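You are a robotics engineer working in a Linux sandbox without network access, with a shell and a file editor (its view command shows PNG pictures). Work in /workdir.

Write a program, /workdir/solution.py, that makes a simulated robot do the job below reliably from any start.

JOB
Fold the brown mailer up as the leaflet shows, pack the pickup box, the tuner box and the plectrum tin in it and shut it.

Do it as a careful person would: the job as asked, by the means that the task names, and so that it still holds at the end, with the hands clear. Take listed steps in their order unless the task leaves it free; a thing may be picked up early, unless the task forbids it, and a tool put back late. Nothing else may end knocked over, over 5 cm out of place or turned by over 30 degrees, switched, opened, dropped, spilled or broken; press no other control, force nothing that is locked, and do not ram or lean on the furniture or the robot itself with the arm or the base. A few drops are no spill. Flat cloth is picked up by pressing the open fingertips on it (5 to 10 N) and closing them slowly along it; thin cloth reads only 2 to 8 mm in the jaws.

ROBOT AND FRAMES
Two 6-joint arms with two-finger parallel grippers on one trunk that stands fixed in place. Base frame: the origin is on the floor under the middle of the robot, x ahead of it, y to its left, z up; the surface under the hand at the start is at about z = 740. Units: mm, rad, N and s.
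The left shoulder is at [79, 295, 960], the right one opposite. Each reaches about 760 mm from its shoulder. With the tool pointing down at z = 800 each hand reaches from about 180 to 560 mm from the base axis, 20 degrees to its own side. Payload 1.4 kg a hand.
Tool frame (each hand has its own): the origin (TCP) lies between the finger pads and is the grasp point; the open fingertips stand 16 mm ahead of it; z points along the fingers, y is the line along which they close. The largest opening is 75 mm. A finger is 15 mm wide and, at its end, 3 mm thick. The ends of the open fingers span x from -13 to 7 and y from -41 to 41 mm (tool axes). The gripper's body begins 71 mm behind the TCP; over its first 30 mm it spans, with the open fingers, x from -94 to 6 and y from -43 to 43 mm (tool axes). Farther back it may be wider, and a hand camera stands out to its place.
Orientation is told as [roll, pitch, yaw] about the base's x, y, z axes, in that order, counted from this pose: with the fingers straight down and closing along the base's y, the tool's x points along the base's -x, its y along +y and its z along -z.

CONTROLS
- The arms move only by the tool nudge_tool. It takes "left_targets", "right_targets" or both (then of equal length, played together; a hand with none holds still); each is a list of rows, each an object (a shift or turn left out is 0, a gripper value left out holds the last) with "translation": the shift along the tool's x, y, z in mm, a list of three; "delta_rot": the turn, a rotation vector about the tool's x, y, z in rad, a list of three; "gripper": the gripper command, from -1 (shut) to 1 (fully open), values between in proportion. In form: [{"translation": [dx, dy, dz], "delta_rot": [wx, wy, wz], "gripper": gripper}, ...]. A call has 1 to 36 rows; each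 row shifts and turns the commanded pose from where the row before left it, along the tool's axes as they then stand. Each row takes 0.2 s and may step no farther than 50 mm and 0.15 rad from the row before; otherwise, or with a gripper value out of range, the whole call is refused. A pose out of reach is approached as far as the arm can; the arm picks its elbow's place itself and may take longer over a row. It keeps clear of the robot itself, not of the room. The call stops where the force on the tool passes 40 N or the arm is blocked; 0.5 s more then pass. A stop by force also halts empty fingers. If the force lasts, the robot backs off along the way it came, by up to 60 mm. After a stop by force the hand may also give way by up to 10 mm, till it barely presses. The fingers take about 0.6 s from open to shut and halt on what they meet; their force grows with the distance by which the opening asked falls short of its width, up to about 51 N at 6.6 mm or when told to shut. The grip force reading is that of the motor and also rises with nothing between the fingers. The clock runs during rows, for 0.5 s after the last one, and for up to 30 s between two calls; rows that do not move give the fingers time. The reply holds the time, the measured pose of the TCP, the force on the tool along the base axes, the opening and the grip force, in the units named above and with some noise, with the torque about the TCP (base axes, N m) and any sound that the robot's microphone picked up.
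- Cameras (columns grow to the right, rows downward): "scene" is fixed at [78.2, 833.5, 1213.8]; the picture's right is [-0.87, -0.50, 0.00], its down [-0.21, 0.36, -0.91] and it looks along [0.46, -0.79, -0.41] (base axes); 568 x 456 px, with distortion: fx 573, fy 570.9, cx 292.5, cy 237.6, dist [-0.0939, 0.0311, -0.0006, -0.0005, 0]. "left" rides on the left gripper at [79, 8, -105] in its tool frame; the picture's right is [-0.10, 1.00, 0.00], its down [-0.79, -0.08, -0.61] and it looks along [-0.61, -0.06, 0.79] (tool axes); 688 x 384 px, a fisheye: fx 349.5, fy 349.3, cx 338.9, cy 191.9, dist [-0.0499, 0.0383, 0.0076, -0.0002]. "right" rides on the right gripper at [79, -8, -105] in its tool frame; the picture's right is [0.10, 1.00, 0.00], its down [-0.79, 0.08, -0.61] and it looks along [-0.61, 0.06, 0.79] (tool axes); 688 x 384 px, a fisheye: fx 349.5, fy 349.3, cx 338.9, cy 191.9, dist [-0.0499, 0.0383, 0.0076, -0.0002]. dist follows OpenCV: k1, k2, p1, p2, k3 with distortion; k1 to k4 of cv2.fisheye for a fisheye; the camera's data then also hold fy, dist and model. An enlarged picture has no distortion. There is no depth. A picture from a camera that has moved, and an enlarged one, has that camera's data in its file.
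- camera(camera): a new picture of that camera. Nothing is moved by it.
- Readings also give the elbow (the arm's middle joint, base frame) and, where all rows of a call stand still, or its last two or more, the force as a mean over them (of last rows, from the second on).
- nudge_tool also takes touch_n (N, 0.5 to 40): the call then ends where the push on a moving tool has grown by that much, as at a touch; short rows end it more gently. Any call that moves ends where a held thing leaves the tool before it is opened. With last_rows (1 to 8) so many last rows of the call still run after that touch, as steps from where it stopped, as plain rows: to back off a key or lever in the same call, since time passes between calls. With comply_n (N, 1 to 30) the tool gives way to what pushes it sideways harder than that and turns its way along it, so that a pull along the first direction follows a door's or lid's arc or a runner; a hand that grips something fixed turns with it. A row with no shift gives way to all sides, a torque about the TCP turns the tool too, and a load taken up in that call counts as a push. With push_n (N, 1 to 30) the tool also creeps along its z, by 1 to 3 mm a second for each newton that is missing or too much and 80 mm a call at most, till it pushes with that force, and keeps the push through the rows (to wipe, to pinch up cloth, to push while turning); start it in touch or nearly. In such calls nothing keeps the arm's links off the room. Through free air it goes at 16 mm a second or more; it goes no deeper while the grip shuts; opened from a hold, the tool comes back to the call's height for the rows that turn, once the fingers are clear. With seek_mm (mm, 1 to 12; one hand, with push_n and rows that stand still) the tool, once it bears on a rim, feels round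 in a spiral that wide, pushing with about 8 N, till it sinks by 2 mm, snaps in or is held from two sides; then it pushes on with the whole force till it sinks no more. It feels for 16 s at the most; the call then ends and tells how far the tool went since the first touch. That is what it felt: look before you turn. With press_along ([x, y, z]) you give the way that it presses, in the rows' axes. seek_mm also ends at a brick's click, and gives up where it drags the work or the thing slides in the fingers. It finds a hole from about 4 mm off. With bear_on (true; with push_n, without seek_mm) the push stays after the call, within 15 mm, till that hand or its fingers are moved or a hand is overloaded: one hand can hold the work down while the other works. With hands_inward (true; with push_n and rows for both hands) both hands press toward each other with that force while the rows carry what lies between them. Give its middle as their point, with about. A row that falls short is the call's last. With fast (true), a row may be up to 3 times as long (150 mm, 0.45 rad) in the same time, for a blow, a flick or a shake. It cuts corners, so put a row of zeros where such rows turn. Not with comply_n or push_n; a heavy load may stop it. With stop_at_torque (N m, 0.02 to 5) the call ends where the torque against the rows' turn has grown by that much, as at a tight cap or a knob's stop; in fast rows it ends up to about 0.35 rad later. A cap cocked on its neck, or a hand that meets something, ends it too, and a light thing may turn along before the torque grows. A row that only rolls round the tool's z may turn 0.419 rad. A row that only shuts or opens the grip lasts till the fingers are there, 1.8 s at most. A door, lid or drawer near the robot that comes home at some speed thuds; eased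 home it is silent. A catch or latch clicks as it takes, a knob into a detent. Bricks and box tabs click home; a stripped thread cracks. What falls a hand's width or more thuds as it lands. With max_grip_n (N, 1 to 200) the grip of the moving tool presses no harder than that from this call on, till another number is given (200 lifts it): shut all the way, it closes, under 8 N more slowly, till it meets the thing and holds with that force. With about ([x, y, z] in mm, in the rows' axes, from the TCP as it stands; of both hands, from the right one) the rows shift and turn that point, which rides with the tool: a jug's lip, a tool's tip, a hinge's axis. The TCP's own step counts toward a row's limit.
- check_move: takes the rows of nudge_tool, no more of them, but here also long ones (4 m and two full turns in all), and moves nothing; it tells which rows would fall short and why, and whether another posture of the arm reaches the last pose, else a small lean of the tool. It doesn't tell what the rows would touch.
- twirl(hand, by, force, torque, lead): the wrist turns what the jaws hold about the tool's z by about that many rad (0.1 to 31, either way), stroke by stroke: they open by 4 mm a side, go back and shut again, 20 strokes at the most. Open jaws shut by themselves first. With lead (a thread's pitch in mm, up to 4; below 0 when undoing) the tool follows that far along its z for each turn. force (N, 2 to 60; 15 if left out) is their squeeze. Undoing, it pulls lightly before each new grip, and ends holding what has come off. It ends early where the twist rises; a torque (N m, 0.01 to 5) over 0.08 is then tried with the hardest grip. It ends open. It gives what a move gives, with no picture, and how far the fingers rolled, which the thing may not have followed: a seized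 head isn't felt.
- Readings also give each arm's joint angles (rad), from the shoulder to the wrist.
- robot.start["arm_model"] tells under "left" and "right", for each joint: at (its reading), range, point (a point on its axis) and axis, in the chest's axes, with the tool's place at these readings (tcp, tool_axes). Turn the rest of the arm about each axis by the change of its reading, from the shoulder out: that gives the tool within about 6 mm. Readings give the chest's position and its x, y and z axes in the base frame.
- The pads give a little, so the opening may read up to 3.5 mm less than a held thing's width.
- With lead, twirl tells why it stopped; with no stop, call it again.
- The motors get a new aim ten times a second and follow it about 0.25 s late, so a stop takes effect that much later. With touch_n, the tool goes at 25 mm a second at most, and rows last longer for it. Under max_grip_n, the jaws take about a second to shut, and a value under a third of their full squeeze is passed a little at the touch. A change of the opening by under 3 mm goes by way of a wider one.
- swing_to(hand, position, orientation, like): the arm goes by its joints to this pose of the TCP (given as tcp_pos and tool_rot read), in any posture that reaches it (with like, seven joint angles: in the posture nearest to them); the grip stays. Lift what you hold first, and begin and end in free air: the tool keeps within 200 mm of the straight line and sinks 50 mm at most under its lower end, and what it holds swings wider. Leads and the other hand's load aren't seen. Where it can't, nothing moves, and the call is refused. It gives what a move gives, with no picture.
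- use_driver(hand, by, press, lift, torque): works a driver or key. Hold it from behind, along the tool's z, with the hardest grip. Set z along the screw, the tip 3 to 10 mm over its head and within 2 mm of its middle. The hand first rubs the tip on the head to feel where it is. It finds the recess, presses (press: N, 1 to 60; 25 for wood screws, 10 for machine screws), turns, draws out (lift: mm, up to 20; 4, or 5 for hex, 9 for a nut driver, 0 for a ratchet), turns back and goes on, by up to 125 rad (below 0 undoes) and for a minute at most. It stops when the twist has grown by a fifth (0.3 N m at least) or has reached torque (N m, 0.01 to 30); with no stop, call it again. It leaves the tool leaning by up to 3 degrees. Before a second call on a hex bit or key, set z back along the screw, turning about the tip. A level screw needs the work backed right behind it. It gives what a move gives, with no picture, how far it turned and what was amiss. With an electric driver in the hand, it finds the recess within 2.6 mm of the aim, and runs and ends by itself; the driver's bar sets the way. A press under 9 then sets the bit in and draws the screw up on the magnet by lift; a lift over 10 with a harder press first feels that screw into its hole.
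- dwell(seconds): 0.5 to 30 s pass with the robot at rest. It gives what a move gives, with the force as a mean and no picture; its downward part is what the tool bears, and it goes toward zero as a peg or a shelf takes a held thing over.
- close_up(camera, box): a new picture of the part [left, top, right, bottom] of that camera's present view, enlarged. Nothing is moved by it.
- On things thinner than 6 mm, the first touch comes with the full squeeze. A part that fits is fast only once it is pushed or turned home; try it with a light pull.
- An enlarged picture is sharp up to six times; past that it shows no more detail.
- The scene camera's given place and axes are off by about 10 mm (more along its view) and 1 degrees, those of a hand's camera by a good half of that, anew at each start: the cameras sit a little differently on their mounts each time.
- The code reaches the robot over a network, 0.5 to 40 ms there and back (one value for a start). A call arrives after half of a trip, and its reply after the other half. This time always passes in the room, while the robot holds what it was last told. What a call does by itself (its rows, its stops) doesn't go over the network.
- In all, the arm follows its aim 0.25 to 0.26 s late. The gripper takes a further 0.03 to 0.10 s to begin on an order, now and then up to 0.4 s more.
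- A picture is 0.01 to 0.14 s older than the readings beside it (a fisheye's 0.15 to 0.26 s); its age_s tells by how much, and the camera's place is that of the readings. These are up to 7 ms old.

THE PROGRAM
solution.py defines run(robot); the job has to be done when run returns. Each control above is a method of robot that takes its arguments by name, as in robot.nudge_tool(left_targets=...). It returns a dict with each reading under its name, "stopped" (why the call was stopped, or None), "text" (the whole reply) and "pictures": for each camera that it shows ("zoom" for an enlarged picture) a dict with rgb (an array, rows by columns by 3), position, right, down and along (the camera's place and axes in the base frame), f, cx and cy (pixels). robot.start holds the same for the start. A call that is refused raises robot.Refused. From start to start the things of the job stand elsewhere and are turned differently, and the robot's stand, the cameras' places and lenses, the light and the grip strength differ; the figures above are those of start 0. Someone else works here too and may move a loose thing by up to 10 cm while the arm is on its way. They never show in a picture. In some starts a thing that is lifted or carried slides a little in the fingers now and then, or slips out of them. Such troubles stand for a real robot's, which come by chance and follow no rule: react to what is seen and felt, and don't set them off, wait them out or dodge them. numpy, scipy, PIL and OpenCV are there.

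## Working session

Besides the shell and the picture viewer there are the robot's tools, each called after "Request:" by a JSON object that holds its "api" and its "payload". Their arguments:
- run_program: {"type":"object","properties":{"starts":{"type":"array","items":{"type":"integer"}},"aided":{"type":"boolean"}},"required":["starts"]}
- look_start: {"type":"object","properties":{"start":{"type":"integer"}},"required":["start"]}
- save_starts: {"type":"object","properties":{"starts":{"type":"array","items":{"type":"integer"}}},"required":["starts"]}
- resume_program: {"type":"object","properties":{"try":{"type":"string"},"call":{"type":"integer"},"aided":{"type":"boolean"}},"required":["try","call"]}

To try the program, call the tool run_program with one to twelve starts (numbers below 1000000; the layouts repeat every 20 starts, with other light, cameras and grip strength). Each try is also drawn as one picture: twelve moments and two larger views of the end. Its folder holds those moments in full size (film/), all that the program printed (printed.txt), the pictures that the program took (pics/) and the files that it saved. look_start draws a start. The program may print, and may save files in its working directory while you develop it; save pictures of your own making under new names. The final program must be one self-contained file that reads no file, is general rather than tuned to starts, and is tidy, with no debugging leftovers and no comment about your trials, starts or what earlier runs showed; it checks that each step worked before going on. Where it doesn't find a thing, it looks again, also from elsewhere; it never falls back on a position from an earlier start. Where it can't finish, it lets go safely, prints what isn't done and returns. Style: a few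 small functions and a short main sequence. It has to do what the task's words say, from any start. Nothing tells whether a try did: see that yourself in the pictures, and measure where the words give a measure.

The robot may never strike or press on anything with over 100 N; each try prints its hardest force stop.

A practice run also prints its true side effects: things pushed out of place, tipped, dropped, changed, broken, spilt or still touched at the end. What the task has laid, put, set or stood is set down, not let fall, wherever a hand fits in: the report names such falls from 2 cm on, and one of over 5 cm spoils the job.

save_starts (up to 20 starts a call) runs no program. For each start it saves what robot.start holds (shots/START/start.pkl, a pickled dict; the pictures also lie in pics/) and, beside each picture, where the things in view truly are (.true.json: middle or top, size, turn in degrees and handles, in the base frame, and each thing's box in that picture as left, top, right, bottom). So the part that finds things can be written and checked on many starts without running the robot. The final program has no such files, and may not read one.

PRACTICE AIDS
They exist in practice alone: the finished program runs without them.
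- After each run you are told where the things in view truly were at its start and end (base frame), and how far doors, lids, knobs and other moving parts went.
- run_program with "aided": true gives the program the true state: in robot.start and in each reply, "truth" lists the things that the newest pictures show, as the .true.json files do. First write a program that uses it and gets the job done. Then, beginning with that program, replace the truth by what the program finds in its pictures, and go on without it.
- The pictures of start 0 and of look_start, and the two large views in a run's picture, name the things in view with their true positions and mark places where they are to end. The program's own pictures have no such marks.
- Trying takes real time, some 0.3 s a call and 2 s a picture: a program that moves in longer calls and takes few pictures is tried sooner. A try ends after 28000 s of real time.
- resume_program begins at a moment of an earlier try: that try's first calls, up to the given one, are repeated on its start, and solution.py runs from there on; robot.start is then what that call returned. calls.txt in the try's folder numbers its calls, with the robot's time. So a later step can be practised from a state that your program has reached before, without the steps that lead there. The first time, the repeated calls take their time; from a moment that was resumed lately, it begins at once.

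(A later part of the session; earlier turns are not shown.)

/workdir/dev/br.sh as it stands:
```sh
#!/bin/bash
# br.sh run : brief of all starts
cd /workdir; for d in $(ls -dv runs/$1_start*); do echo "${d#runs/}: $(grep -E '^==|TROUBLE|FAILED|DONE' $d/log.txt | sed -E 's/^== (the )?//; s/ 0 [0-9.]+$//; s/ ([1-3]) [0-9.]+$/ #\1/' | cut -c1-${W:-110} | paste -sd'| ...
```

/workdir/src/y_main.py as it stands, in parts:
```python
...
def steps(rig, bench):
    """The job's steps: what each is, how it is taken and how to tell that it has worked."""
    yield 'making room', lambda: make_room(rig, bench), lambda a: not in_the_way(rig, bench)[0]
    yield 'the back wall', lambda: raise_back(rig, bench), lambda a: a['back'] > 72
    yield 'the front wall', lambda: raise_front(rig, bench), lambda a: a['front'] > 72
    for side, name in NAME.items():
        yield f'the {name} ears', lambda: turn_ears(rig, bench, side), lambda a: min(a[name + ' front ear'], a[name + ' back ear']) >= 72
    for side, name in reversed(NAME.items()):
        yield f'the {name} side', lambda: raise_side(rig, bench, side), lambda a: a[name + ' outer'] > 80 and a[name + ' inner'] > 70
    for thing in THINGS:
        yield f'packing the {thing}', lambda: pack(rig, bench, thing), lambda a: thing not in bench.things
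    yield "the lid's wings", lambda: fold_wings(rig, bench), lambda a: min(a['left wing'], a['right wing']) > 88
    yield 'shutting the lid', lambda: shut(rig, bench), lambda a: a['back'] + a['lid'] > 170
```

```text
truly, at the end (base frame, mm): brown mailer middle [393.0, 58.0, 741.0], turned -91.0 degrees; pickup box middle [406.0, 59.0, 752.0], turned -92.0 degrees; brown mailer inside top [397.0, 58.0, 743.0], turned -91.0 degrees; tuner box middle [402.0, 62.0, 769.0], turned 89.0 degrees; plectrum tin middle [404.0, 62.0, 786.0], turned -91.0 degrees; brown mailer right wall top middle [391.0, -27.0, 810.0], turned to 88.3 degrees (shut 90.0, open 0.0); brown mailer right lid wing middle [387.0, -13.0, 819.0], turned to 103.1 degrees (shut 90.0, open 0.0); brown mailer left wall top middle [395.0, 143.0, 809.0], turned to 94.1 degrees (shut 90.0, open 0.0); brown mailer left lid wing middle [390.0, 129.0, 819.0], turned to 103.1 degrees (shut 90.0, open 0.0); brown mailer tuck flap middle [332.0, 59.0, 865.0], turned to 40.7 degrees (shut 90.0, open 0.0); brown mailer right outer wall middle [391.0, -31.0, 776.0], turned to 89.6 degrees (shut 90.0, open 0.0); brown mailer left outer wall middle [395.0, 147.0, 776.0], turned to 89.6 degrees (shut 90.0, open 0.0); brown mailer left inner wall middle [394.0, 139.0, 776.0], turned to 85.3 degrees (shut 90.0, open 0.0); brown mailer lid middle [402.0, 58.0, 839.0], turned to 53.2 degrees (shut 90.0, open 0.0); brown mailer front wall middle [342.0, 59.0, 775.0], turned to 91.1 degrees (shut 90.0, open 0.0); brown mailer back wall middle [444.0, 57.0, 776.0], turned to 91.1 degrees (shut 90.0, open 0.0)
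truly, parts that move: brown mailer right inner wall turns from 90 (shut) to 0 (open) degrees: -0 at the start, -0 to 130.7 on the way, 91.1 at the end; brown mailer right wall top turns from 90 (shut) to 0 (open) degrees: -0 at the start, -1.7 to 91.7 on the way, 88.3 at the end; brown mailer right outer wall turns from 90 (shut) to 0 (open) degrees: -0 at the start, -0 to 90.4 on the way, 89.6 at the end; brown mailer right back ear turns from 90 (shut) to 0 (open) degrees: 0 at the start, -28.8 to 150.7 on the way, 89.4 at the end; brown mailer right lid wing turns from 90 (shut) to 0 (open) degrees: 0 at the start, -0.4 to 172 on the way, 103.1 at the end; brown mailer left outer wall turns from 90 (shut) to 0 (open) degrees: -0 at the start, -0 to 90.4 on the way, 89.6 at the end; brown mailer right front ear turns from 90 (shut) to 0 (open) degrees: -0 at the start, -0.5 to 158 on the way, 89.5 at the end; brown mailer left wall top turns from 90 (shut) to 0 (open) degrees: -0 at the start, -0 to 94.4 on the way, 94.1 at the end

start 33: the program ran to its end; ended at 800 s after 340 calls; force stops 1, the hardest at 40 N; side effects: none; picture: runs/082_start33/film.png
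truly, at the start (base frame, mm): brown mailer middle [351.0, -18.0, 741.0], turned -121.0 degrees; pickup box middle [529.0, 73.0, 749.0], turned -16.0 degrees; brown mailer inside top [354.0, -20.0, 743.0], turned -121.0 degrees; tuner box middle [397.0, -294.0, 748.0], turned -138.0 degrees; plectrum tin middle [505.0, -309.0, 748.0], turned 53.0 degrees; brown mailer front wall middle [278.0, 25.0, 741.0], turned to 0.0 degrees (shut 90.0, open 0.0); brown mailer left front ear middle [333.0, 117.0, 741.0], turned to -0.0 degrees (shut 90.0, open 0.0); brown mailer right front ear middle [224.0, -68.0, 741.0], turned to -0.0 degrees (shut 90.0, open 0.0); brown mailer left outer wall middle [413.0, 87.0, 741.0], turned to -0.0 degrees (shut 90.0, open 0.0); brown mailer left wall top middle [432.0, 120.0, 741.0], turned to -0.0 degrees (shut 90.0, open 0.0); brown mailer right outer wall middle [289.0, -123.0, 741.0], turned to -0.0 degrees (shut 90.0, open 0.0); brown mailer back wall middle [425.0, -62.0, 741.0], turned to -0.0 degrees (shut 90.0, open 0.0); brown mailer right inner wall middle [251.0, -187.0, 741.0], turned to -0.0 degrees (shut 90.0, open 0.0); brown mailer right wall top middle [269.0, -156.0, 741.0], turned to -0.0 degrees (shut 90.0, open 0.0); brown mailer right back ear middle [368.0, -153.0, 741.0], turned to 0.0 degrees (shut 90.0, open 0.0); brown mailer left inner wall middle [451.0, 151.0, 741.0], turned to -0.0 degrees (shut 90.0, open 0.0)
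truly, at the end (base frame, mm): brown mailer middle [336.0, -135.0, 741.0], turned -84.0 degrees; pickup box middle [550.0, 143.0, 749.0], turned 45.0 degrees; brown mailer inside top [340.0, -134.0, 743.0], turned -84.0 degrees; tuner box middle [598.0, -345.0, 748.0], turned 179.0 degrees; plectrum tin middle [505.0, -309.0, 748.0], turned 53.0 degrees; brown mailer right wall top middle [345.0, -219.0, 809.0], turned to 90.5 degrees (shut 90.0, open 0.0); brown mailer right lid wing middle [398.0, -230.0, 859.0], turned to 12.0 degrees (shut 90.0, open 0.0); brown mailer left inner wall middle [322.0, -9.0, 819.0], turned to 61.3 degrees (shut 90.0, open 0.0); brown mailer right outer wall middle [345.0, -223.0, 776.0], turned to 89.6 degrees (shut 90.0, open 0.0); brown mailer right inner wall middle [344.0, -216.0, 776.0], turned to 88.9 degrees (shut 90.0, open 0.0); brown mailer left wall top middle [320.0, 7.0, 788.0], turned to 20.8 degrees (shut 90.0, open 0.0); brown mailer left lid wing middle [381.0, -27.0, 859.0], turned to 1.2 degrees (shut 90.0, open 0.0); brown mailer right back ear middle [373.0, -216.0, 774.0], turned to 89.5 degrees (shut 90.0, open 0.0); brown mailer front wall middle [285.0, -140.0, 775.0], turned to 90.6 degrees (shut 90.0, open 0.0); brown mailer lid middle [393.0, -129.0, 859.0], turned to -6.5 degrees (shut 90.0, open 0.0); brown mailer tuck flap middle [402.0, -128.0, 939.0], turned to -0.1 degrees (shut 90.0, open 0.0)
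truly, parts that move: brown mailer front wall turns from 90 (shut) to 0 (open) degrees: 0 at the start, 0 to 136.4 on the way, 90.6 at the end; brown mailer left front ear turns from 90 (shut) to 0 (open) degrees: -0 at the start, -3.4 to 159.8 on the way, 95.7 at the end; brown mailer right front ear turns from 90 (shut) to 0 (open) degrees: -0 at the start, -3.4 to 158.9 on the way, 89.5 at the end; brown mailer left outer wall turns from 90 (shut) to 0 (open) degrees: -0 at the start, -0 to 90.5 on the way, 40.1 at the end; brown mailer left wall top turns from 90 (shut) to 0 (open) degrees: -0 at the start, -3.9 to 96.3 on the way, 20.8 at the end; brown mailer right outer wall turns from 90 (shut) to 0 (open) degrees: -0 at the start, -0 to 90.5 on the way, 89.6 at the end; brown mailer back wall turns from 90 (shut) to 0 (open) degrees: -0 at the start, -0 to 147.2 on the way, 90.3 at the end; brown mailer right inner wall turns from 90 (shut) to 0 (open) degrees: -0 at the start, -0.1 to 129.7 on the way, 88.9 at the end

start 35: the program ran to its end; ended at 1044 s after 460 calls; force stops 0; side effects: none; picture: runs/082_start35/film.png
truly, at the start (base frame, mm): brown mailer middle [315.0, -21.0, 741.0], turned -71.0 degrees; pickup box middle [466.0, 276.0, 749.0], turned 121.0 degrees; brown mailer inside top [319.0, -20.0, 743.0], turned -71.0 degrees; tuner box middle [484.0, -162.0, 748.0], turned -4.0 degrees; plectrum tin middle [591.0, -224.0, 748.0], turned -114.0 degrees; brown mailer right wall top middle [367.0, -173.0, 741.0], turned to -0.0 degrees (shut 90.0, open 0.0); brown mailer right inner wall middle [379.0, -207.0, 741.0], turned to -0.0 degrees (shut 90.0, open 0.0); brown mailer right outer wall middle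 [355.0, -137.0, 741.0], turned to -0.0 degrees (shut 90.0, open 0.0); brown mailer right front ear middle [271.0, -151.0, 741.0], turned to -0.0 degrees (shut 90.0, open 0.0); brown mailer left wall top middle [263.0, 130.0, 741.0], turned to -0.0 degrees (shut 90.0, open 0.0); brown mailer left outer wall middle [275.0, 94.0, 741.0], turned to -0.0 degrees (shut 90.0, open 0.0); brown mailer left back ear middle [359.0, 108.0, 741.0], turned to 0.0 degrees (shut 90.0, open 0.0); brown mailer left inner wall middle [251.0, 164.0, 741.0], turned to -0.0 degrees (shut 90.0, open 0.0); red plug middle [383.0, -325.0, 747.0], turned -90.0 degrees; brown mailer right back ear middle [429.0, -96.0, 741.0], turned to 0.0 degrees (shut 90.0, open 0.0); brown mailer left front ear middle [200.0, 53.0, 741.0], turned to -0.0 degrees (shut 90.0, open 0.0)
truly, at the end (base frame, mm): brown mailer middle [367.0, 45.0, 741.0], turned -92.0 degrees; brown mailer right wall top middle [364.0, -41.0, 810.0], turned to 86.9 degrees (shut 90.0, open 0.0); brown mailer left wall top middle [369.0, 130.0, 809.0], turned to 93.3 degrees (shut 90.0, open 0.0); brown mailer right outer wall middle [364.0, -44.0, 776.0], turned to 89.6 degrees (shut 90.0, open 0.0); brown mailer left outer wall middle [369.0, 133.0, 776.0], turned to 89.6 degrees (shut 90.0, open 0.0); brown mailer right inner wall middle [364.0, -37.0, 777.0], turned to 92.5 degrees (shut 90.0, open 0.0); brown mailer right lid wing middle [367.0, -27.0, 783.0], turned to 103.2 degrees (shut 90.0, open 0.0); brown mailer left inner wall middle [369.0, 126.0, 776.0], turned to 86.1 degrees (shut 90.0, open 0.0); brown mailer left lid wing middle [371.0, 116.0, 783.0], turned to 103.2 degrees (shut 90.0, open 0.0); brown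 mailer lid middle [367.0, 45.0, 807.0], turned to 91.5 degrees (shut 90.0, open 0.0); brown mailer front wall middle [315.0, 46.0, 775.0], turned to 89.2 degrees (shut 90.0, open 0.0); brown mailer back wall middle [417.0, 43.0, 776.0], turned to 91.1 degrees (shut 90.0, open 0.0); red plug middle [383.0, -325.0, 747.0], turned -90.0 degrees; red patch lead middle [284.0, -355.0, 743.0]; red plug middle [383.0, -385.0, 747.0], turned -90.0 degrees; teal t-shirt middle [371.0, 551.0, 784.0]
truly, parts that move: brown mailer right wall top turns from 90 (shut) to 0 (open) degrees: -0 at the start, -0 to 90.1 on the way, 86.9 at the end; brown mailer right inner wall turns from 90 (shut) to 0 (open) degrees: -0 at the start, -0 to 96.4 on the way, 92.5 at the end; brown mailer right outer wall turns from 90 (shut) to 0 (open) degrees: -0 at the start, -0 to 90.5 on the way, 89.6 at the end; brown mailer right front ear turns from 90 (shut) to 0 (open) degrees: -0 at the start, -3.8 to 156.8 on the way, 89.5 at the end; brown mailer left wall top turns from 90 (shut) to 0 (open) degrees: -0 at the start, -1.6 to 94.3 on the way, 93.3 at the end; brown mailer left outer wall turns from 90 (shut) to 0 (open) degrees: -0 at the start, -0 to 90.4 on the way, 89.6 at the end; brown mailer left back ear turns from 90 (shut) to 0 (open) degrees: 0 at the start, -17.3 to 144.1 on the way, 89.5 at the end; brown mailer left inner wall turns from 90 (shut) to 0 (open) degrees: -0 at the start, -0 to 128.5 on the way, 86.1 at the end

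start 36: the program ran to its end; ended at 1044 s after 462 calls; force stops 0; side effects: none; picture: runs/082_start36/film.png
truly, at the start (base frame, mm): brown mailer middle [309.0, 84.0, 741.0], turned -96.0 degrees; pickup box middle [484.0, 276.0, 749.0], turned -115.0 degrees; brown mailer inside top [313.0, 83.0, 743.0], turned -96.0 degrees; tuner box middle [464.0, -130.0, 748.0], turned 97.0 degrees; plectrum tin middle [571.0, -206.0, 748.0], turned 114.0 degrees; brown mailer left outer wall middle [322.0, 206.0, 741.0], turned to -0.0 degrees (shut 90.0, open 0.0); brown mailer left back ear middle [404.0, 182.0, 741.0], turned to 0.0 degrees (shut 90.0, open 0.0); brown mailer left wall top middle [326.0, 243.0, 741.0], turned to -0.0 degrees (shut 90.0, open 0.0); brown mailer back wall middle [394.0, 74.0, 741.0], turned to -0.0 degrees (shut 90.0, open 0.0); brown mailer left inner wall middle [330.0, 279.0, 741.0], turned to -0.0 degrees (shut 90.0, open 0.0); brown mailer left front ear middle [237.0, 200.0, 741.0], turned to -0.0 degrees (shut 90.0, open 0.0); brown mailer left lid wing middle [488.0, 167.0, 741.0], turned to 0.0 degrees (shut 90.0, open 0.0); brown mailer front wall middle [224.0, 93.0, 741.0], turned to 0.0 degrees (shut 90.0, open 0.0); brown mailer lid middle [477.0, 65.0, 741.0], turned to -0.0 degrees (shut 90.0, open 0.0); yellow plug middle [323.0, -445.0, 745.0], turned -90.0 degrees; yellow power lead middle [235.0, -475.0, 743.0]
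truly, at the end (base frame, mm): brown mailer middle [381.0, 55.0, 741.0], turned -94.0 degrees; brown mailer right wall top middle [375.0, -30.0, 810.0], turned to 90.2 degrees (shut 90.0, open 0.0); brown mailer left wall top middle [387.0, 140.0, 809.0], turned to 93.3 degrees (shut 90.0, open 0.0); brown mailer left front ear middle [358.0, 142.0, 774.0], turned to 89.4 degrees (shut 90.0, open 0.0); brown mailer right outer wall middle [375.0, -33.0, 776.0], turned to 89.6 degrees (shut 90.0, open 0.0); brown mailer right inner wall middle [376.0, -26.0, 776.0], turned to 89.2 degrees (shut 90.0, open 0.0); brown mailer right lid wing middle [381.0, -17.0, 783.0], turned to 103.1 degrees (shut 90.0, open 0.0); brown mailer left outer wall middle [387.0, 143.0, 776.0], turned to 89.6 degrees (shut 90.0, open 0.0); brown mailer left inner wall middle [387.0, 136.0, 776.0], turned to 86.1 degrees (shut 90.0, open 0.0); brown mailer left lid wing middle [391.0, 126.0, 783.0], turned to 103.1 degrees (shut 90.0, open 0.0); brown mailer lid middle [384.0, 55.0, 807.0], turned to 93.6 degrees (shut 90.0, open 0.0); brown mailer front wall middle [329.0, 59.0, 775.0], turned to 89.1 degrees (shut 90.0, open 0.0); brown mailer tuck flap middle [334.0, 58.0, 774.0], turned to 85.7 degrees (shut 90.0, open 0.0); brown mailer back wall middle [433.0, 51.0, 776.0], turned to 88.9 degrees (shut 90.0, open 0.0); red plug middle [333.0, -325.0, 747.0], turned -90.0 degrees; red patch lead middle [234.0, -355.0, 743.0]
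truly, parts that move: brown mailer left outer wall turns from 90 (shut) to 0 (open) degrees: -0 at the start, -0 to 90.4 on the way, 89.6 at the end; brown mailer left back ear turns from 90 (shut) to 0 (open) degrees: 0 at the start, -19.4 to 143.6 on the way, 89.4 at the end; brown mailer left wall top turns from 90 (shut) to 0 (open) degrees: -0 at the start, -0 to 94.4 on the way, 93.3 at the end; brown mailer back wall turns from 90 (shut) to 0 (open) degrees: -0 at the start, -0.1 to 143.5 on the way, 88.9 at the end; brown mailer left inner wall turns from 90 (shut) to 0 (open) degrees: -0 at the start, -0 to 132.1 on the way, 86.1 at the end; brown mailer left front ear turns from 90 (shut) to 0 (open) degrees: -0 at the start, -4.8 to 156.1 on the way, 89.4 at the end; brown mailer left lid wing turns from 90 (shut) to 0 (open) degrees: 0 at the start, -0.6 to 172 on the way, 103.1 at the end; brown mailer front wall turns from 90 (shut) to 0 (open) degrees: 0 at the start, 0 to 137.2 on the way, 89.1 at the end

start 39: the program ran to its end; ended at 1069 s after 490 calls; force stops 1, the hardest at 42 N; side effects: none; picture: runs/082_start39/film.png
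truly, at the start (base frame, mm): brown mailer middle [289.0, 92.0, 741.0], turned -102.0 degrees; pickup box middle [529.0, 280.0, 749.0], turned -129.0 degrees; brown mailer inside top [293.0, 91.0, 743.0], turned -102.0 degrees; tuner box middle [362.0, -179.0, 748.0], turned -133.0 degrees; plectrum tin middle [504.0, -155.0, 748.0], turned -39.0 degrees; brown mailer left outer wall middle [313.0, 212.0, 741.0], turned to -0.0 degrees (shut 90.0, open 0.0); brown mailer left back ear middle [392.0, 180.0, 741.0], turned to 0.0 degrees (shut 90.0, open 0.0); brown mailer left wall top middle [321.0, 248.0, 741.0], turned to -0.0 degrees (shut 90.0, open 0.0); brown mailer left inner wall middle [328.0, 284.0, 741.0], turned to -0.0 degrees (shut 90.0, open 0.0); brown mailer back wall middle [373.0, 74.0, 741.0], turned to -0.0 degrees (shut 90.0, open 0.0); brown mailer right inner wall middle [249.0, -101.0, 741.0], turned to -0.0 degrees (shut 90.0, open 0.0); brown mailer left front ear middle [228.0, 214.0, 741.0], turned to -0.0 degrees (shut 90.0, open 0.0); brown mailer left lid wing middle [475.0, 158.0, 741.0], turned to 0.0 degrees (shut 90.0, open 0.0); brown mailer right wall top middle [257.0, -65.0, 741.0], turned to -0.0 degrees (shut 90.0, open 0.0); brown mailer right back ear middle [349.0, -31.0, 741.0], turned to 0.0 degrees (shut 90.0, open 0.0); brown mailer right outer wall middle [264.0, -28.0, 741.0], turned to -0.0 degrees (shut 90.0, open 0.0)
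truly, at the end (base frame, mm): brown mailer middle [295.0, 83.0, 741.0], turned -136.0 degrees; pickup box middle [300.0, 72.0, 752.0], turned -138.0 degrees; tuner box middle [307.0, 79.0, 769.0], turned -137.0 degrees; plectrum tin middle [340.0, 107.0, 772.0], turned 44.0 degrees; brown mailer right lid wing middle [261.0, 15.0, 857.0], turned to 101.8 degrees (shut 90.0, open 0.0); brown mailer left lid wing middle [364.0, 115.0, 857.0], turned to 102.5 degrees (shut 90.0, open 0.0); brown mailer lid middle [329.0, 48.0, 859.0], turned to 4.6 degrees (shut 90.0, open 0.0); brown mailer left inner wall middle [367.0, 153.0, 806.0], turned to 66.6 degrees (shut 90.0, open 0.0); brown mailer tuck flap middle [311.0, 67.0, 929.0], turned to 45.8 degrees (shut 90.0, open 0.0); brown mailer left front ear middle [334.0, 162.0, 775.0], turned to 95.5 degrees (shut 90.0, open 0.0); brown mailer left wall top middle [391.0, 176.0, 795.0], turned to 53.3 degrees (shut 90.0, open 0.0); brown mailer right wall top middle [234.0, 24.0, 810.0], turned to 89.3 degrees (shut 90.0, open 0.0); brown mailer front wall middle [259.0, 121.0, 775.0], turned to 88.5 degrees (shut 90.0, open 0.0); brown mailer left outer wall middle [375.0, 161.0, 767.0], turned to 47.6 degrees (shut 90.0, open 0.0); brown mailer right outer wall middle [232.0, 21.0, 776.0], turned to 89.6 degrees (shut 90.0, open 0.0); brown mailer right inner wall middle [237.0, 26.0, 776.0], turned to 90.1 degrees (shut 90.0, open 0.0)
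truly, parts that move: brown mailer left outer wall turns from 90 (shut) to 0 (open) degrees: -0 at the start, -0 to 90.4 on the way, 47.6 at the end; brown mailer left back ear turns from 90 (shut) to 0 (open) degrees: 0 at the start, -20.5 to 144.5 on the way, 87.3 at the end; brown mailer left wall top turns from 90 (shut) to 0 (open) degrees: -0 at the start, -0 to 90.3 on the way, 53.3 at the end; brown mailer left inner wall turns from 90 (shut) to 0 (open) degrees: -0 at the start, -0 to 110.4 on the way, 66.6 at the end; brown mailer back wall turns from 90 (shut) to 0 (open) degrees: -0 at the start, -0.1 to 143.9 on the way, 88.9 at the end; brown mailer right inner wall turns from 90 (shut) to 0 (open) degrees: -0 at the start, -0 to 127.4 on the way, 90.1 at the end; brown mailer left front ear turns from 90 (shut) to 0 (open) degrees: -0 at the start, -5 to 159 on the way, 95.5 at the end; brown mailer left lid wing turns from 90 (shut) to 0 (open) degrees: 0 at the start, 0 to 172 on the way, 102.5 at the end
```

```bash
cd /workdir; W=70 dev/br.sh 082 | sed 's/making room|back wall|front wall|left ears|right ears|//; s/packing the //g'; for s in 20 23 31 22 25 35 36; do echo "== $s"; awk '/== shutting the lid 0/,/== shutting the lid 1|DONE/' runs/082_start$s/log.txt | grep -E '\](above|s128|v1|off flap|pressed)|left the' | sed -E 's/(pb|tb|pt|bm)@[^ ]* ?//g' | cut -c1-90; done
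```

```text
082_start20: right side|left side|pickup box|tuner box|plectrum tin|lid's wings|shutting the lid|shutting the lid #1|FAILED shutting the lid 1041.2
082_start22: right side|TROUBLE stopped in row 8 (right hand): the force on the tool passed it|left side|pickup box|tuner box|plectrum tin|lid's wings|shutting the lid|DONE 1005.8
082_start23: making room|making room #1|back wall|front wall|left ears|right ears|right side|left side|TROUBLE stopped in row 11 (right hand): the force on the tool passed i|pickup box|tuner box|plectrum tin|lid's wings|shutting the lid|shutting the lid #1|FAILED shutting the lid 1140.9
082_start25: right side|left side|pickup box|tuner box|plectrum tin|lid's wings|shutting the lid|DONE 1034.8
082_start28: making room|back wall|TROUBLE the right hand cannot reach [557. -10. 784.]|back wall #1|TROUBLE the right hand cannot reach [512.  74. 863.]|FAILED the back wall 162.4
082_start31: right side|left side|pickup box|tuner box|plectrum tin|lid's wings|shutting the lid|shutting the lid #1|FAILED shutting the lid 1044.2
082_start33: right side|left side|TROUBLE stopped in row 13 (left hand): the force on the tool passed it|left side #1|TROUBLE the double wall is not between the fingers|FAILED the left side 799.8
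082_start35: right side|left side|pickup box|tuner box|plectrum tin|lid's wings|shutting the lid|DONE 1044.0
082_start36: right side|left side|pickup box|tuner box|plectrum tin|lid's wings|shutting the lid|DONE 1043.6
082_start39: right side|left side|TROUBLE stopped in row 15 (left hand): the force on the tool passed it|pickup box|tuner box|plectrum tin|lid's wings|shutting the lid|shutting the lid #1|FAILED shutting the lid 1068.8
== 20
[420]above r:32,3,208 e1,3,1 F-1,-1,-0 w75 
[421]s128 r:-8,-1,142 e2,-1,3 F1,1,3 w75 tf=79 l=30
[422]v131 r:-14,-1,127 e2,-1,4 F1,1,3 w60 tf=89 l=36
[423]v134 r:-20,-2,113 e-5,-2,0 F-2,1,3 w57 l=47
[424]v137 r:-21,-2,106 e-9,-2,0 F-1,2,4 w52 tf=96 l=54
[425]v141 r:-22,-2,98 e-11,-2,-0 F-2,-1,6 w50 tf=100 l=59
[426]v148 r:-26,-1,88 e-13,-1,-2 F-5,-2,4 w51 tf=95 l=68 fw=91
[427]v155 r:-31,2,79 e-16,2,-2 F-5,-0,9 w53 tf=89 l=75
[428]off flap r:-36,-2,74 e-12,-2,-6 F-1,-1,3 w66 tf=54 l=82
[429]pressed r:-39,-2,76 e-2,-2,5 F-2,-1,8 w74 l=86 tf=50
== 23
[507]above r:32,1,212 e1,1,4 F-2,-1,-1 w75 
[508]s128 r:-10,-2,139 e0,-2,-0 F-3,-2,2 w75 tf=76 l=34
[509]v131 r:-18,-2,122 e-1,-2,-0 F-3,-2,2 w60 tf=86 l=40
[510]v134 r:-23,-4,106 e-8,-3,-7 F-1,1,2 w57 l=54
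[511]v137 r:-25,-4,98 e-12,-4,-7 F-2,-1,3 w52 tf=91 l=61
[512]v141 r:-26,-4,90 e-15,-4,-8 F-4,1,4 w52 l=67
[513]v148 r:-28,-4,82 e-15,-4,-7 F-4,0,5 w52 l=72 fw=91
[514]v155 r:-31,-4,74 e-16,-4,-6 F-5,-1,8 w53 tf=85 l=78
[515]off flap r:-37,-5,71 e-13,-5,-9 F-2,0,3 w65 tf=51 l=84
[516]pressed r:-39,-4,74 e-3,-4,4 F-2,-2,11 w74 l=86 tf=46
== 31
[430]above r:32,-2,211 e2,-2,4 F-2,-1,-1 w74 
[431]s128 r:-11,-0,138 e-1,-0,-1 F0,-0,2 w74 lwt=94 tf=74 l=35 fw=89
[432]v131 r:-20,-2,119 e-3,-2,-3 F-2,-2,2 w60 tf=83 l=43
[433]v134 r:-24,-2,105 e-9,-2,-8 F-3,1,4 w57 l=56
[434]v137 r:-28,-2,94 e-15,-2,-12 F0,2,2 w53 tf=80 l=66
[435]v141 r:-29,-2,84 e-18,-2,-14 F-3,1,2 w50 l=74
[436]v148 r:-33,-5,76 e-19,-4,-13 F-2,-0,2 w51 tf=69 l=81
[437]v155 r:-33,-4,69 e-18,-4,-11 F-5,-0,5 w53 tf=75 fw=91
[438]off flap r:-39,-4,69 e-15,-4,-11 F-0,-0,3 w66 tf=45 l=86
[439]pressed r:-41,-3,74 e-5,-3,3 F-3,-2,10 w74 tf=40
== 22
[423]above r:31,1,208 e1,1,1 F-4,-3,-1 w75 
[424]s128 r:-9,-1,142 e1,-1,3 F2,2,3 w75 tf=80 l=30
[425]v131 r:-16,-1,123 e0,-1,0 F0,-0,3 w60 tf=90 l=37
[426]v134 r:-20,-2,110 e-5,-2,-3 F0,2,1 w60 tf=94 l=46
[427]v137 r:-18,-1,102 e-6,-1,-3 F0,4,3 w51 tf=106 l=52
[428]v141 r:-18,-1,96 e-7,-1,-2 F-1,2,4 w50 tf=111 l=55
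[429]v148 r:-17,-1,87 e-5,-1,-2 F-2,1,3 w50 tf=115 l=61
[430]v155 r:-19,-1,80 e-4,-1,-1 F-1,2,3 w52 l=66
[431]off flap r:-24,-1,81 e-1,-1,0 F1,-1,3 w66 tf=106
[432]pressed r:-31,-3,69 e5,-3,-1 F-0,-0,5 w74 l=92 tf=88
== 25
[444]above r:32,-3,209 e1,-3,2 F-1,-0,0 w74 
[445]s128 r:-9,1,142 e1,1,3 F1,1,3 w74 tf=78 l=30
[446]v131 r:-15,1,125 e1,1,3 F-0,-0,4 w60 tf=90 l=34
[447]v134 r:-18,-0,111 e-3,0,-2 F-1,-0,2 w57 tf=96 l=45
[448]v137 r:-19,-1,102 e-6,-1,-3 F-1,0,3 w53 tf=102 l=52
[449]v141 r:-17,0,95 e-6,0,-3 F0,0,3 w52 tf=112 l=56
[450]v148 r:-16,-1,87 e-3,-0,-3 F-2,0,3 w51 tf=115 l=61
[451]v155 r:-18,-0,79 e-3,-0,-2 F-2,0,5 w52 l=67
[452]off flap r:-23,-0,81 e-0,-0,-0 F1,-0,4 w67 tf=106
[453]pressed r:-28,-1,69 e8,-1,-2 F0,0,4 w74 l=92 tf=88
== 35
[440]above r:32,-2,209 e1,-2,2 F-2,-0,-2 w75 
[441]s128 r:-9,0,141 e1,0,2 F1,-0,2 w75 tf=81 l=29
[442]v131 r:-13,0,126 e3,0,3 F0,0,3 w60 tf=92 l=34
[443]v134 r:-17,0,112 e-2,0,-1 F-1,-1,4 w56 tf=96 l=44
[444]v137 r:-18,-0,103 e-5,0,-2 F-1,1,4 w53 tf=102 l=52
[445]v141 r:-16,1,100 e-6,1,2 F-2,0,4 w50 tf=110
[446]v148 r:-17,1,90 e-4,1,0 F-2,-1,2 w51 tf=113 l=60
[447]v155 r:-17,1,80 e-3,1,-0 F-2,0,2 w53 l=66
[448]off flap r:-24,1,78 e-1,1,-2 F2,-0,2 w66 tf=104 l=70
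[449]pressed r:-30,1,69 e6,1,-2 F-2,-3,6 w74 l=92 tf=88
== 36
[442]above r:31,-1,209 e0,-1,1 F-1,-1,-0 w75 
[443]s128 r:-8,0,143 e2,0,4 F1,1,3 w75 tf=82 l=28
[444]v131 r:-13,-0,125 e3,-0,3 F0,0,4 w60 tf=93 l=34
[445]v134 r:-16,-0,113 e-1,-0,0 F-0,1,2 w57 tf=100 l=43
[446]v137 r:-16,-1,104 e-4,-0,-1 F-1,-0,3 w53 tf=108 l=49
[447]v141 r:-16,-0,96 e-5,-0,-3 F-2,1,3 w50 tf=115 l=56
[448]v148 r:-18,-0,87 e-5,-0,-3 F-1,3,3 w51 tf=108 l=68 rwt=90
[449]v155 r:-18,-0,79 e-4,-0,-1 F-2,0,3 w52 tf=110 l=73
[450]off flap r:-24,-1,79 e-1,-1,-2 F1,-1,2 w66 tf=100 l=74
[451]pressed r:-30,-1,70 e6,-1,-1 F-0,-0,5 w74 l=94 tf=86
```

```bash
cd /workdir; for s in 22 23 33 39; do echo "== $s"; grep -B7 -A0 -m1 '^TROUBLE' runs/082_start$s/log.txt | grep -v STOP | sed -E 's/(pb|tb|pt)@[^ ]* ?//g' | cut -c1-110; done; echo == 28;  awk '/== the back wall 0/,/TROUBLE/' runs/082_start28/log.txt | cut -c1-130;  grep -h -E 'short|UNPARSED' runs/082*/log.txt | cut -c1-200 | head
```

```text
== 22
   low [90.4 88.9 74.7] tab 61.5 3.3 N 40.6 w 17.4 walls 88.9 86.9
[240]body r:29,-83,39 e1,2,14 F-8,-6,19 w17 riw=77 rwt=87
   body [90.4 87.1 77.2] tab 62.3 3.2 N 39.0 w 17.3 walls 88.9 86.9
[241]push r:30,-83,38 e1,2,13 F-12,-6,27 w17 riw=81 rwt=85 rfe=92
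   body [90.4 84.6 80.6] tab 63.4 3.3 N 35.6 w 16.8 walls 88.8 86.9
[242]push r:38,-85,29 e0,0,0 F-0,-0,0 w10 heard: click bm@383,84,743,3,1 riw=88 rwt=93 rfe=90
TROUBLE stopped in row 8 (right hand): the force on the tool passed its limit at 40 N (the readings are from a
== 23
[351]body l:26,79,35 e-2,-6,11 F-10,5,25 w16 liw=90 lwt=79
   body [90.4 78.7 89.5] tab 67.0 3.2 N 44.9 w 16.0 walls 90.3 88.3
[352]push l:25,81,31 e-3,-3,7 F-14,5,28 w13 bm@384,26,741,-1,0 liw=102 lwt=71
   body [ 90.4  71.2 102.2] tab 73.4 3.1 N 26.4 w 12.9 walls 90.2 88.3
   [353] left the tool
[354]push l:46,83,33 e0,0,0 F0,1,0 w10 bm@389,27,742,-2,0 liw=87 lwt=94
TROUBLE stopped in row 11 (right hand): the force on the tool passed its limit at 41 N (the readings are from 
== 33
   low [90.4 87.7 76.4] tab 62.1 3.2 N 59.8 w 17.9 walls 90.2 90.4
[303]body l:26,80,37 e-2,-4,12 F-6,5,18 w16 liw=84 lwt=83
   body [90.4 82.7 83.5] tab 64.6 3.2 N 54.4 w 16.5 walls 90.2 90.4
[304]push l:26,81,35 e-2,-4,10 F-13,7,26 w16 bm@392,-71,741,1,0 liw=88 lwt=80
   body [90.4 79.7 88. ] tab 66.4 3.2 N 49.3 w 15.8 walls 90.2 90.4
[305]push l:33,84,43 e0,0,0 F1,1,1 w10 bm@396,-70,743,0,1 liw=111 lwt=69
TROUBLE stopped in row 13 (left hand): the force on the tool passed its limit at 40 N (the readings are from a
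== 39
[302]low l:29,81,35 e1,-3,11 F-9,4,14 w17 bm@382,71,741,1,0 liw=88 lwt=80
   low [90.4 79.8 87.8] tab 66.3 3.2 N 46.1 w 16.7 walls 90.1 89.4
[303]body l:27,81,33 e-1,-4,9 F-11,5,23 w16 bm@382,71,741,0,0 liw=92 lwt=77
   body [90.4 77.2 91.9] tab 68.1 3.2 N 41.0 w 15.9 walls 90.0 89.4
   [304] left the tool
[305]push l:50,81,32 e0,0,0 F0,1,3 w10 bm@399,70,743,-2,1 liw=110 lwt=70
TROUBLE stopped in row 15 (left hand): the force on the tool passed its limit at 42 N (the readings are from a
== 28
== the back wall 0 113.5
   mark 83
[85]hold l:156,51,5 e-6,4,0 F-1,-0,23 w20 
[88]in r:178,-123,13 e3,4,5 F2,-6,4 w25 
[89]pried r:177,-110,51 e3,6,7 F5,-4,1 w25 rlw=38
[90]let r:177,-134,14 e2,-1,-0 F-4,-1,1 w24 rlw=14
[91] r:177,-104,26 e3,-7,-10 F3,-1,-1 w24 rlw=28
   FAR 2 right [556.6  -6.  787.4] 3.0 [0.3 1.4 0.5 0.9 0.8 0.4]
[91]pinch r:177,-104,26 e2,-3,-7 F3,-1,-1 w24 
   FAR 2 right [557.   -9.8 783.7] 31.5 [0.3 1.4 0.5 0.9 0.8 0.4]
   STOP None []
TROUBLE the right hand cannot reach [557. -10. 784.]
```

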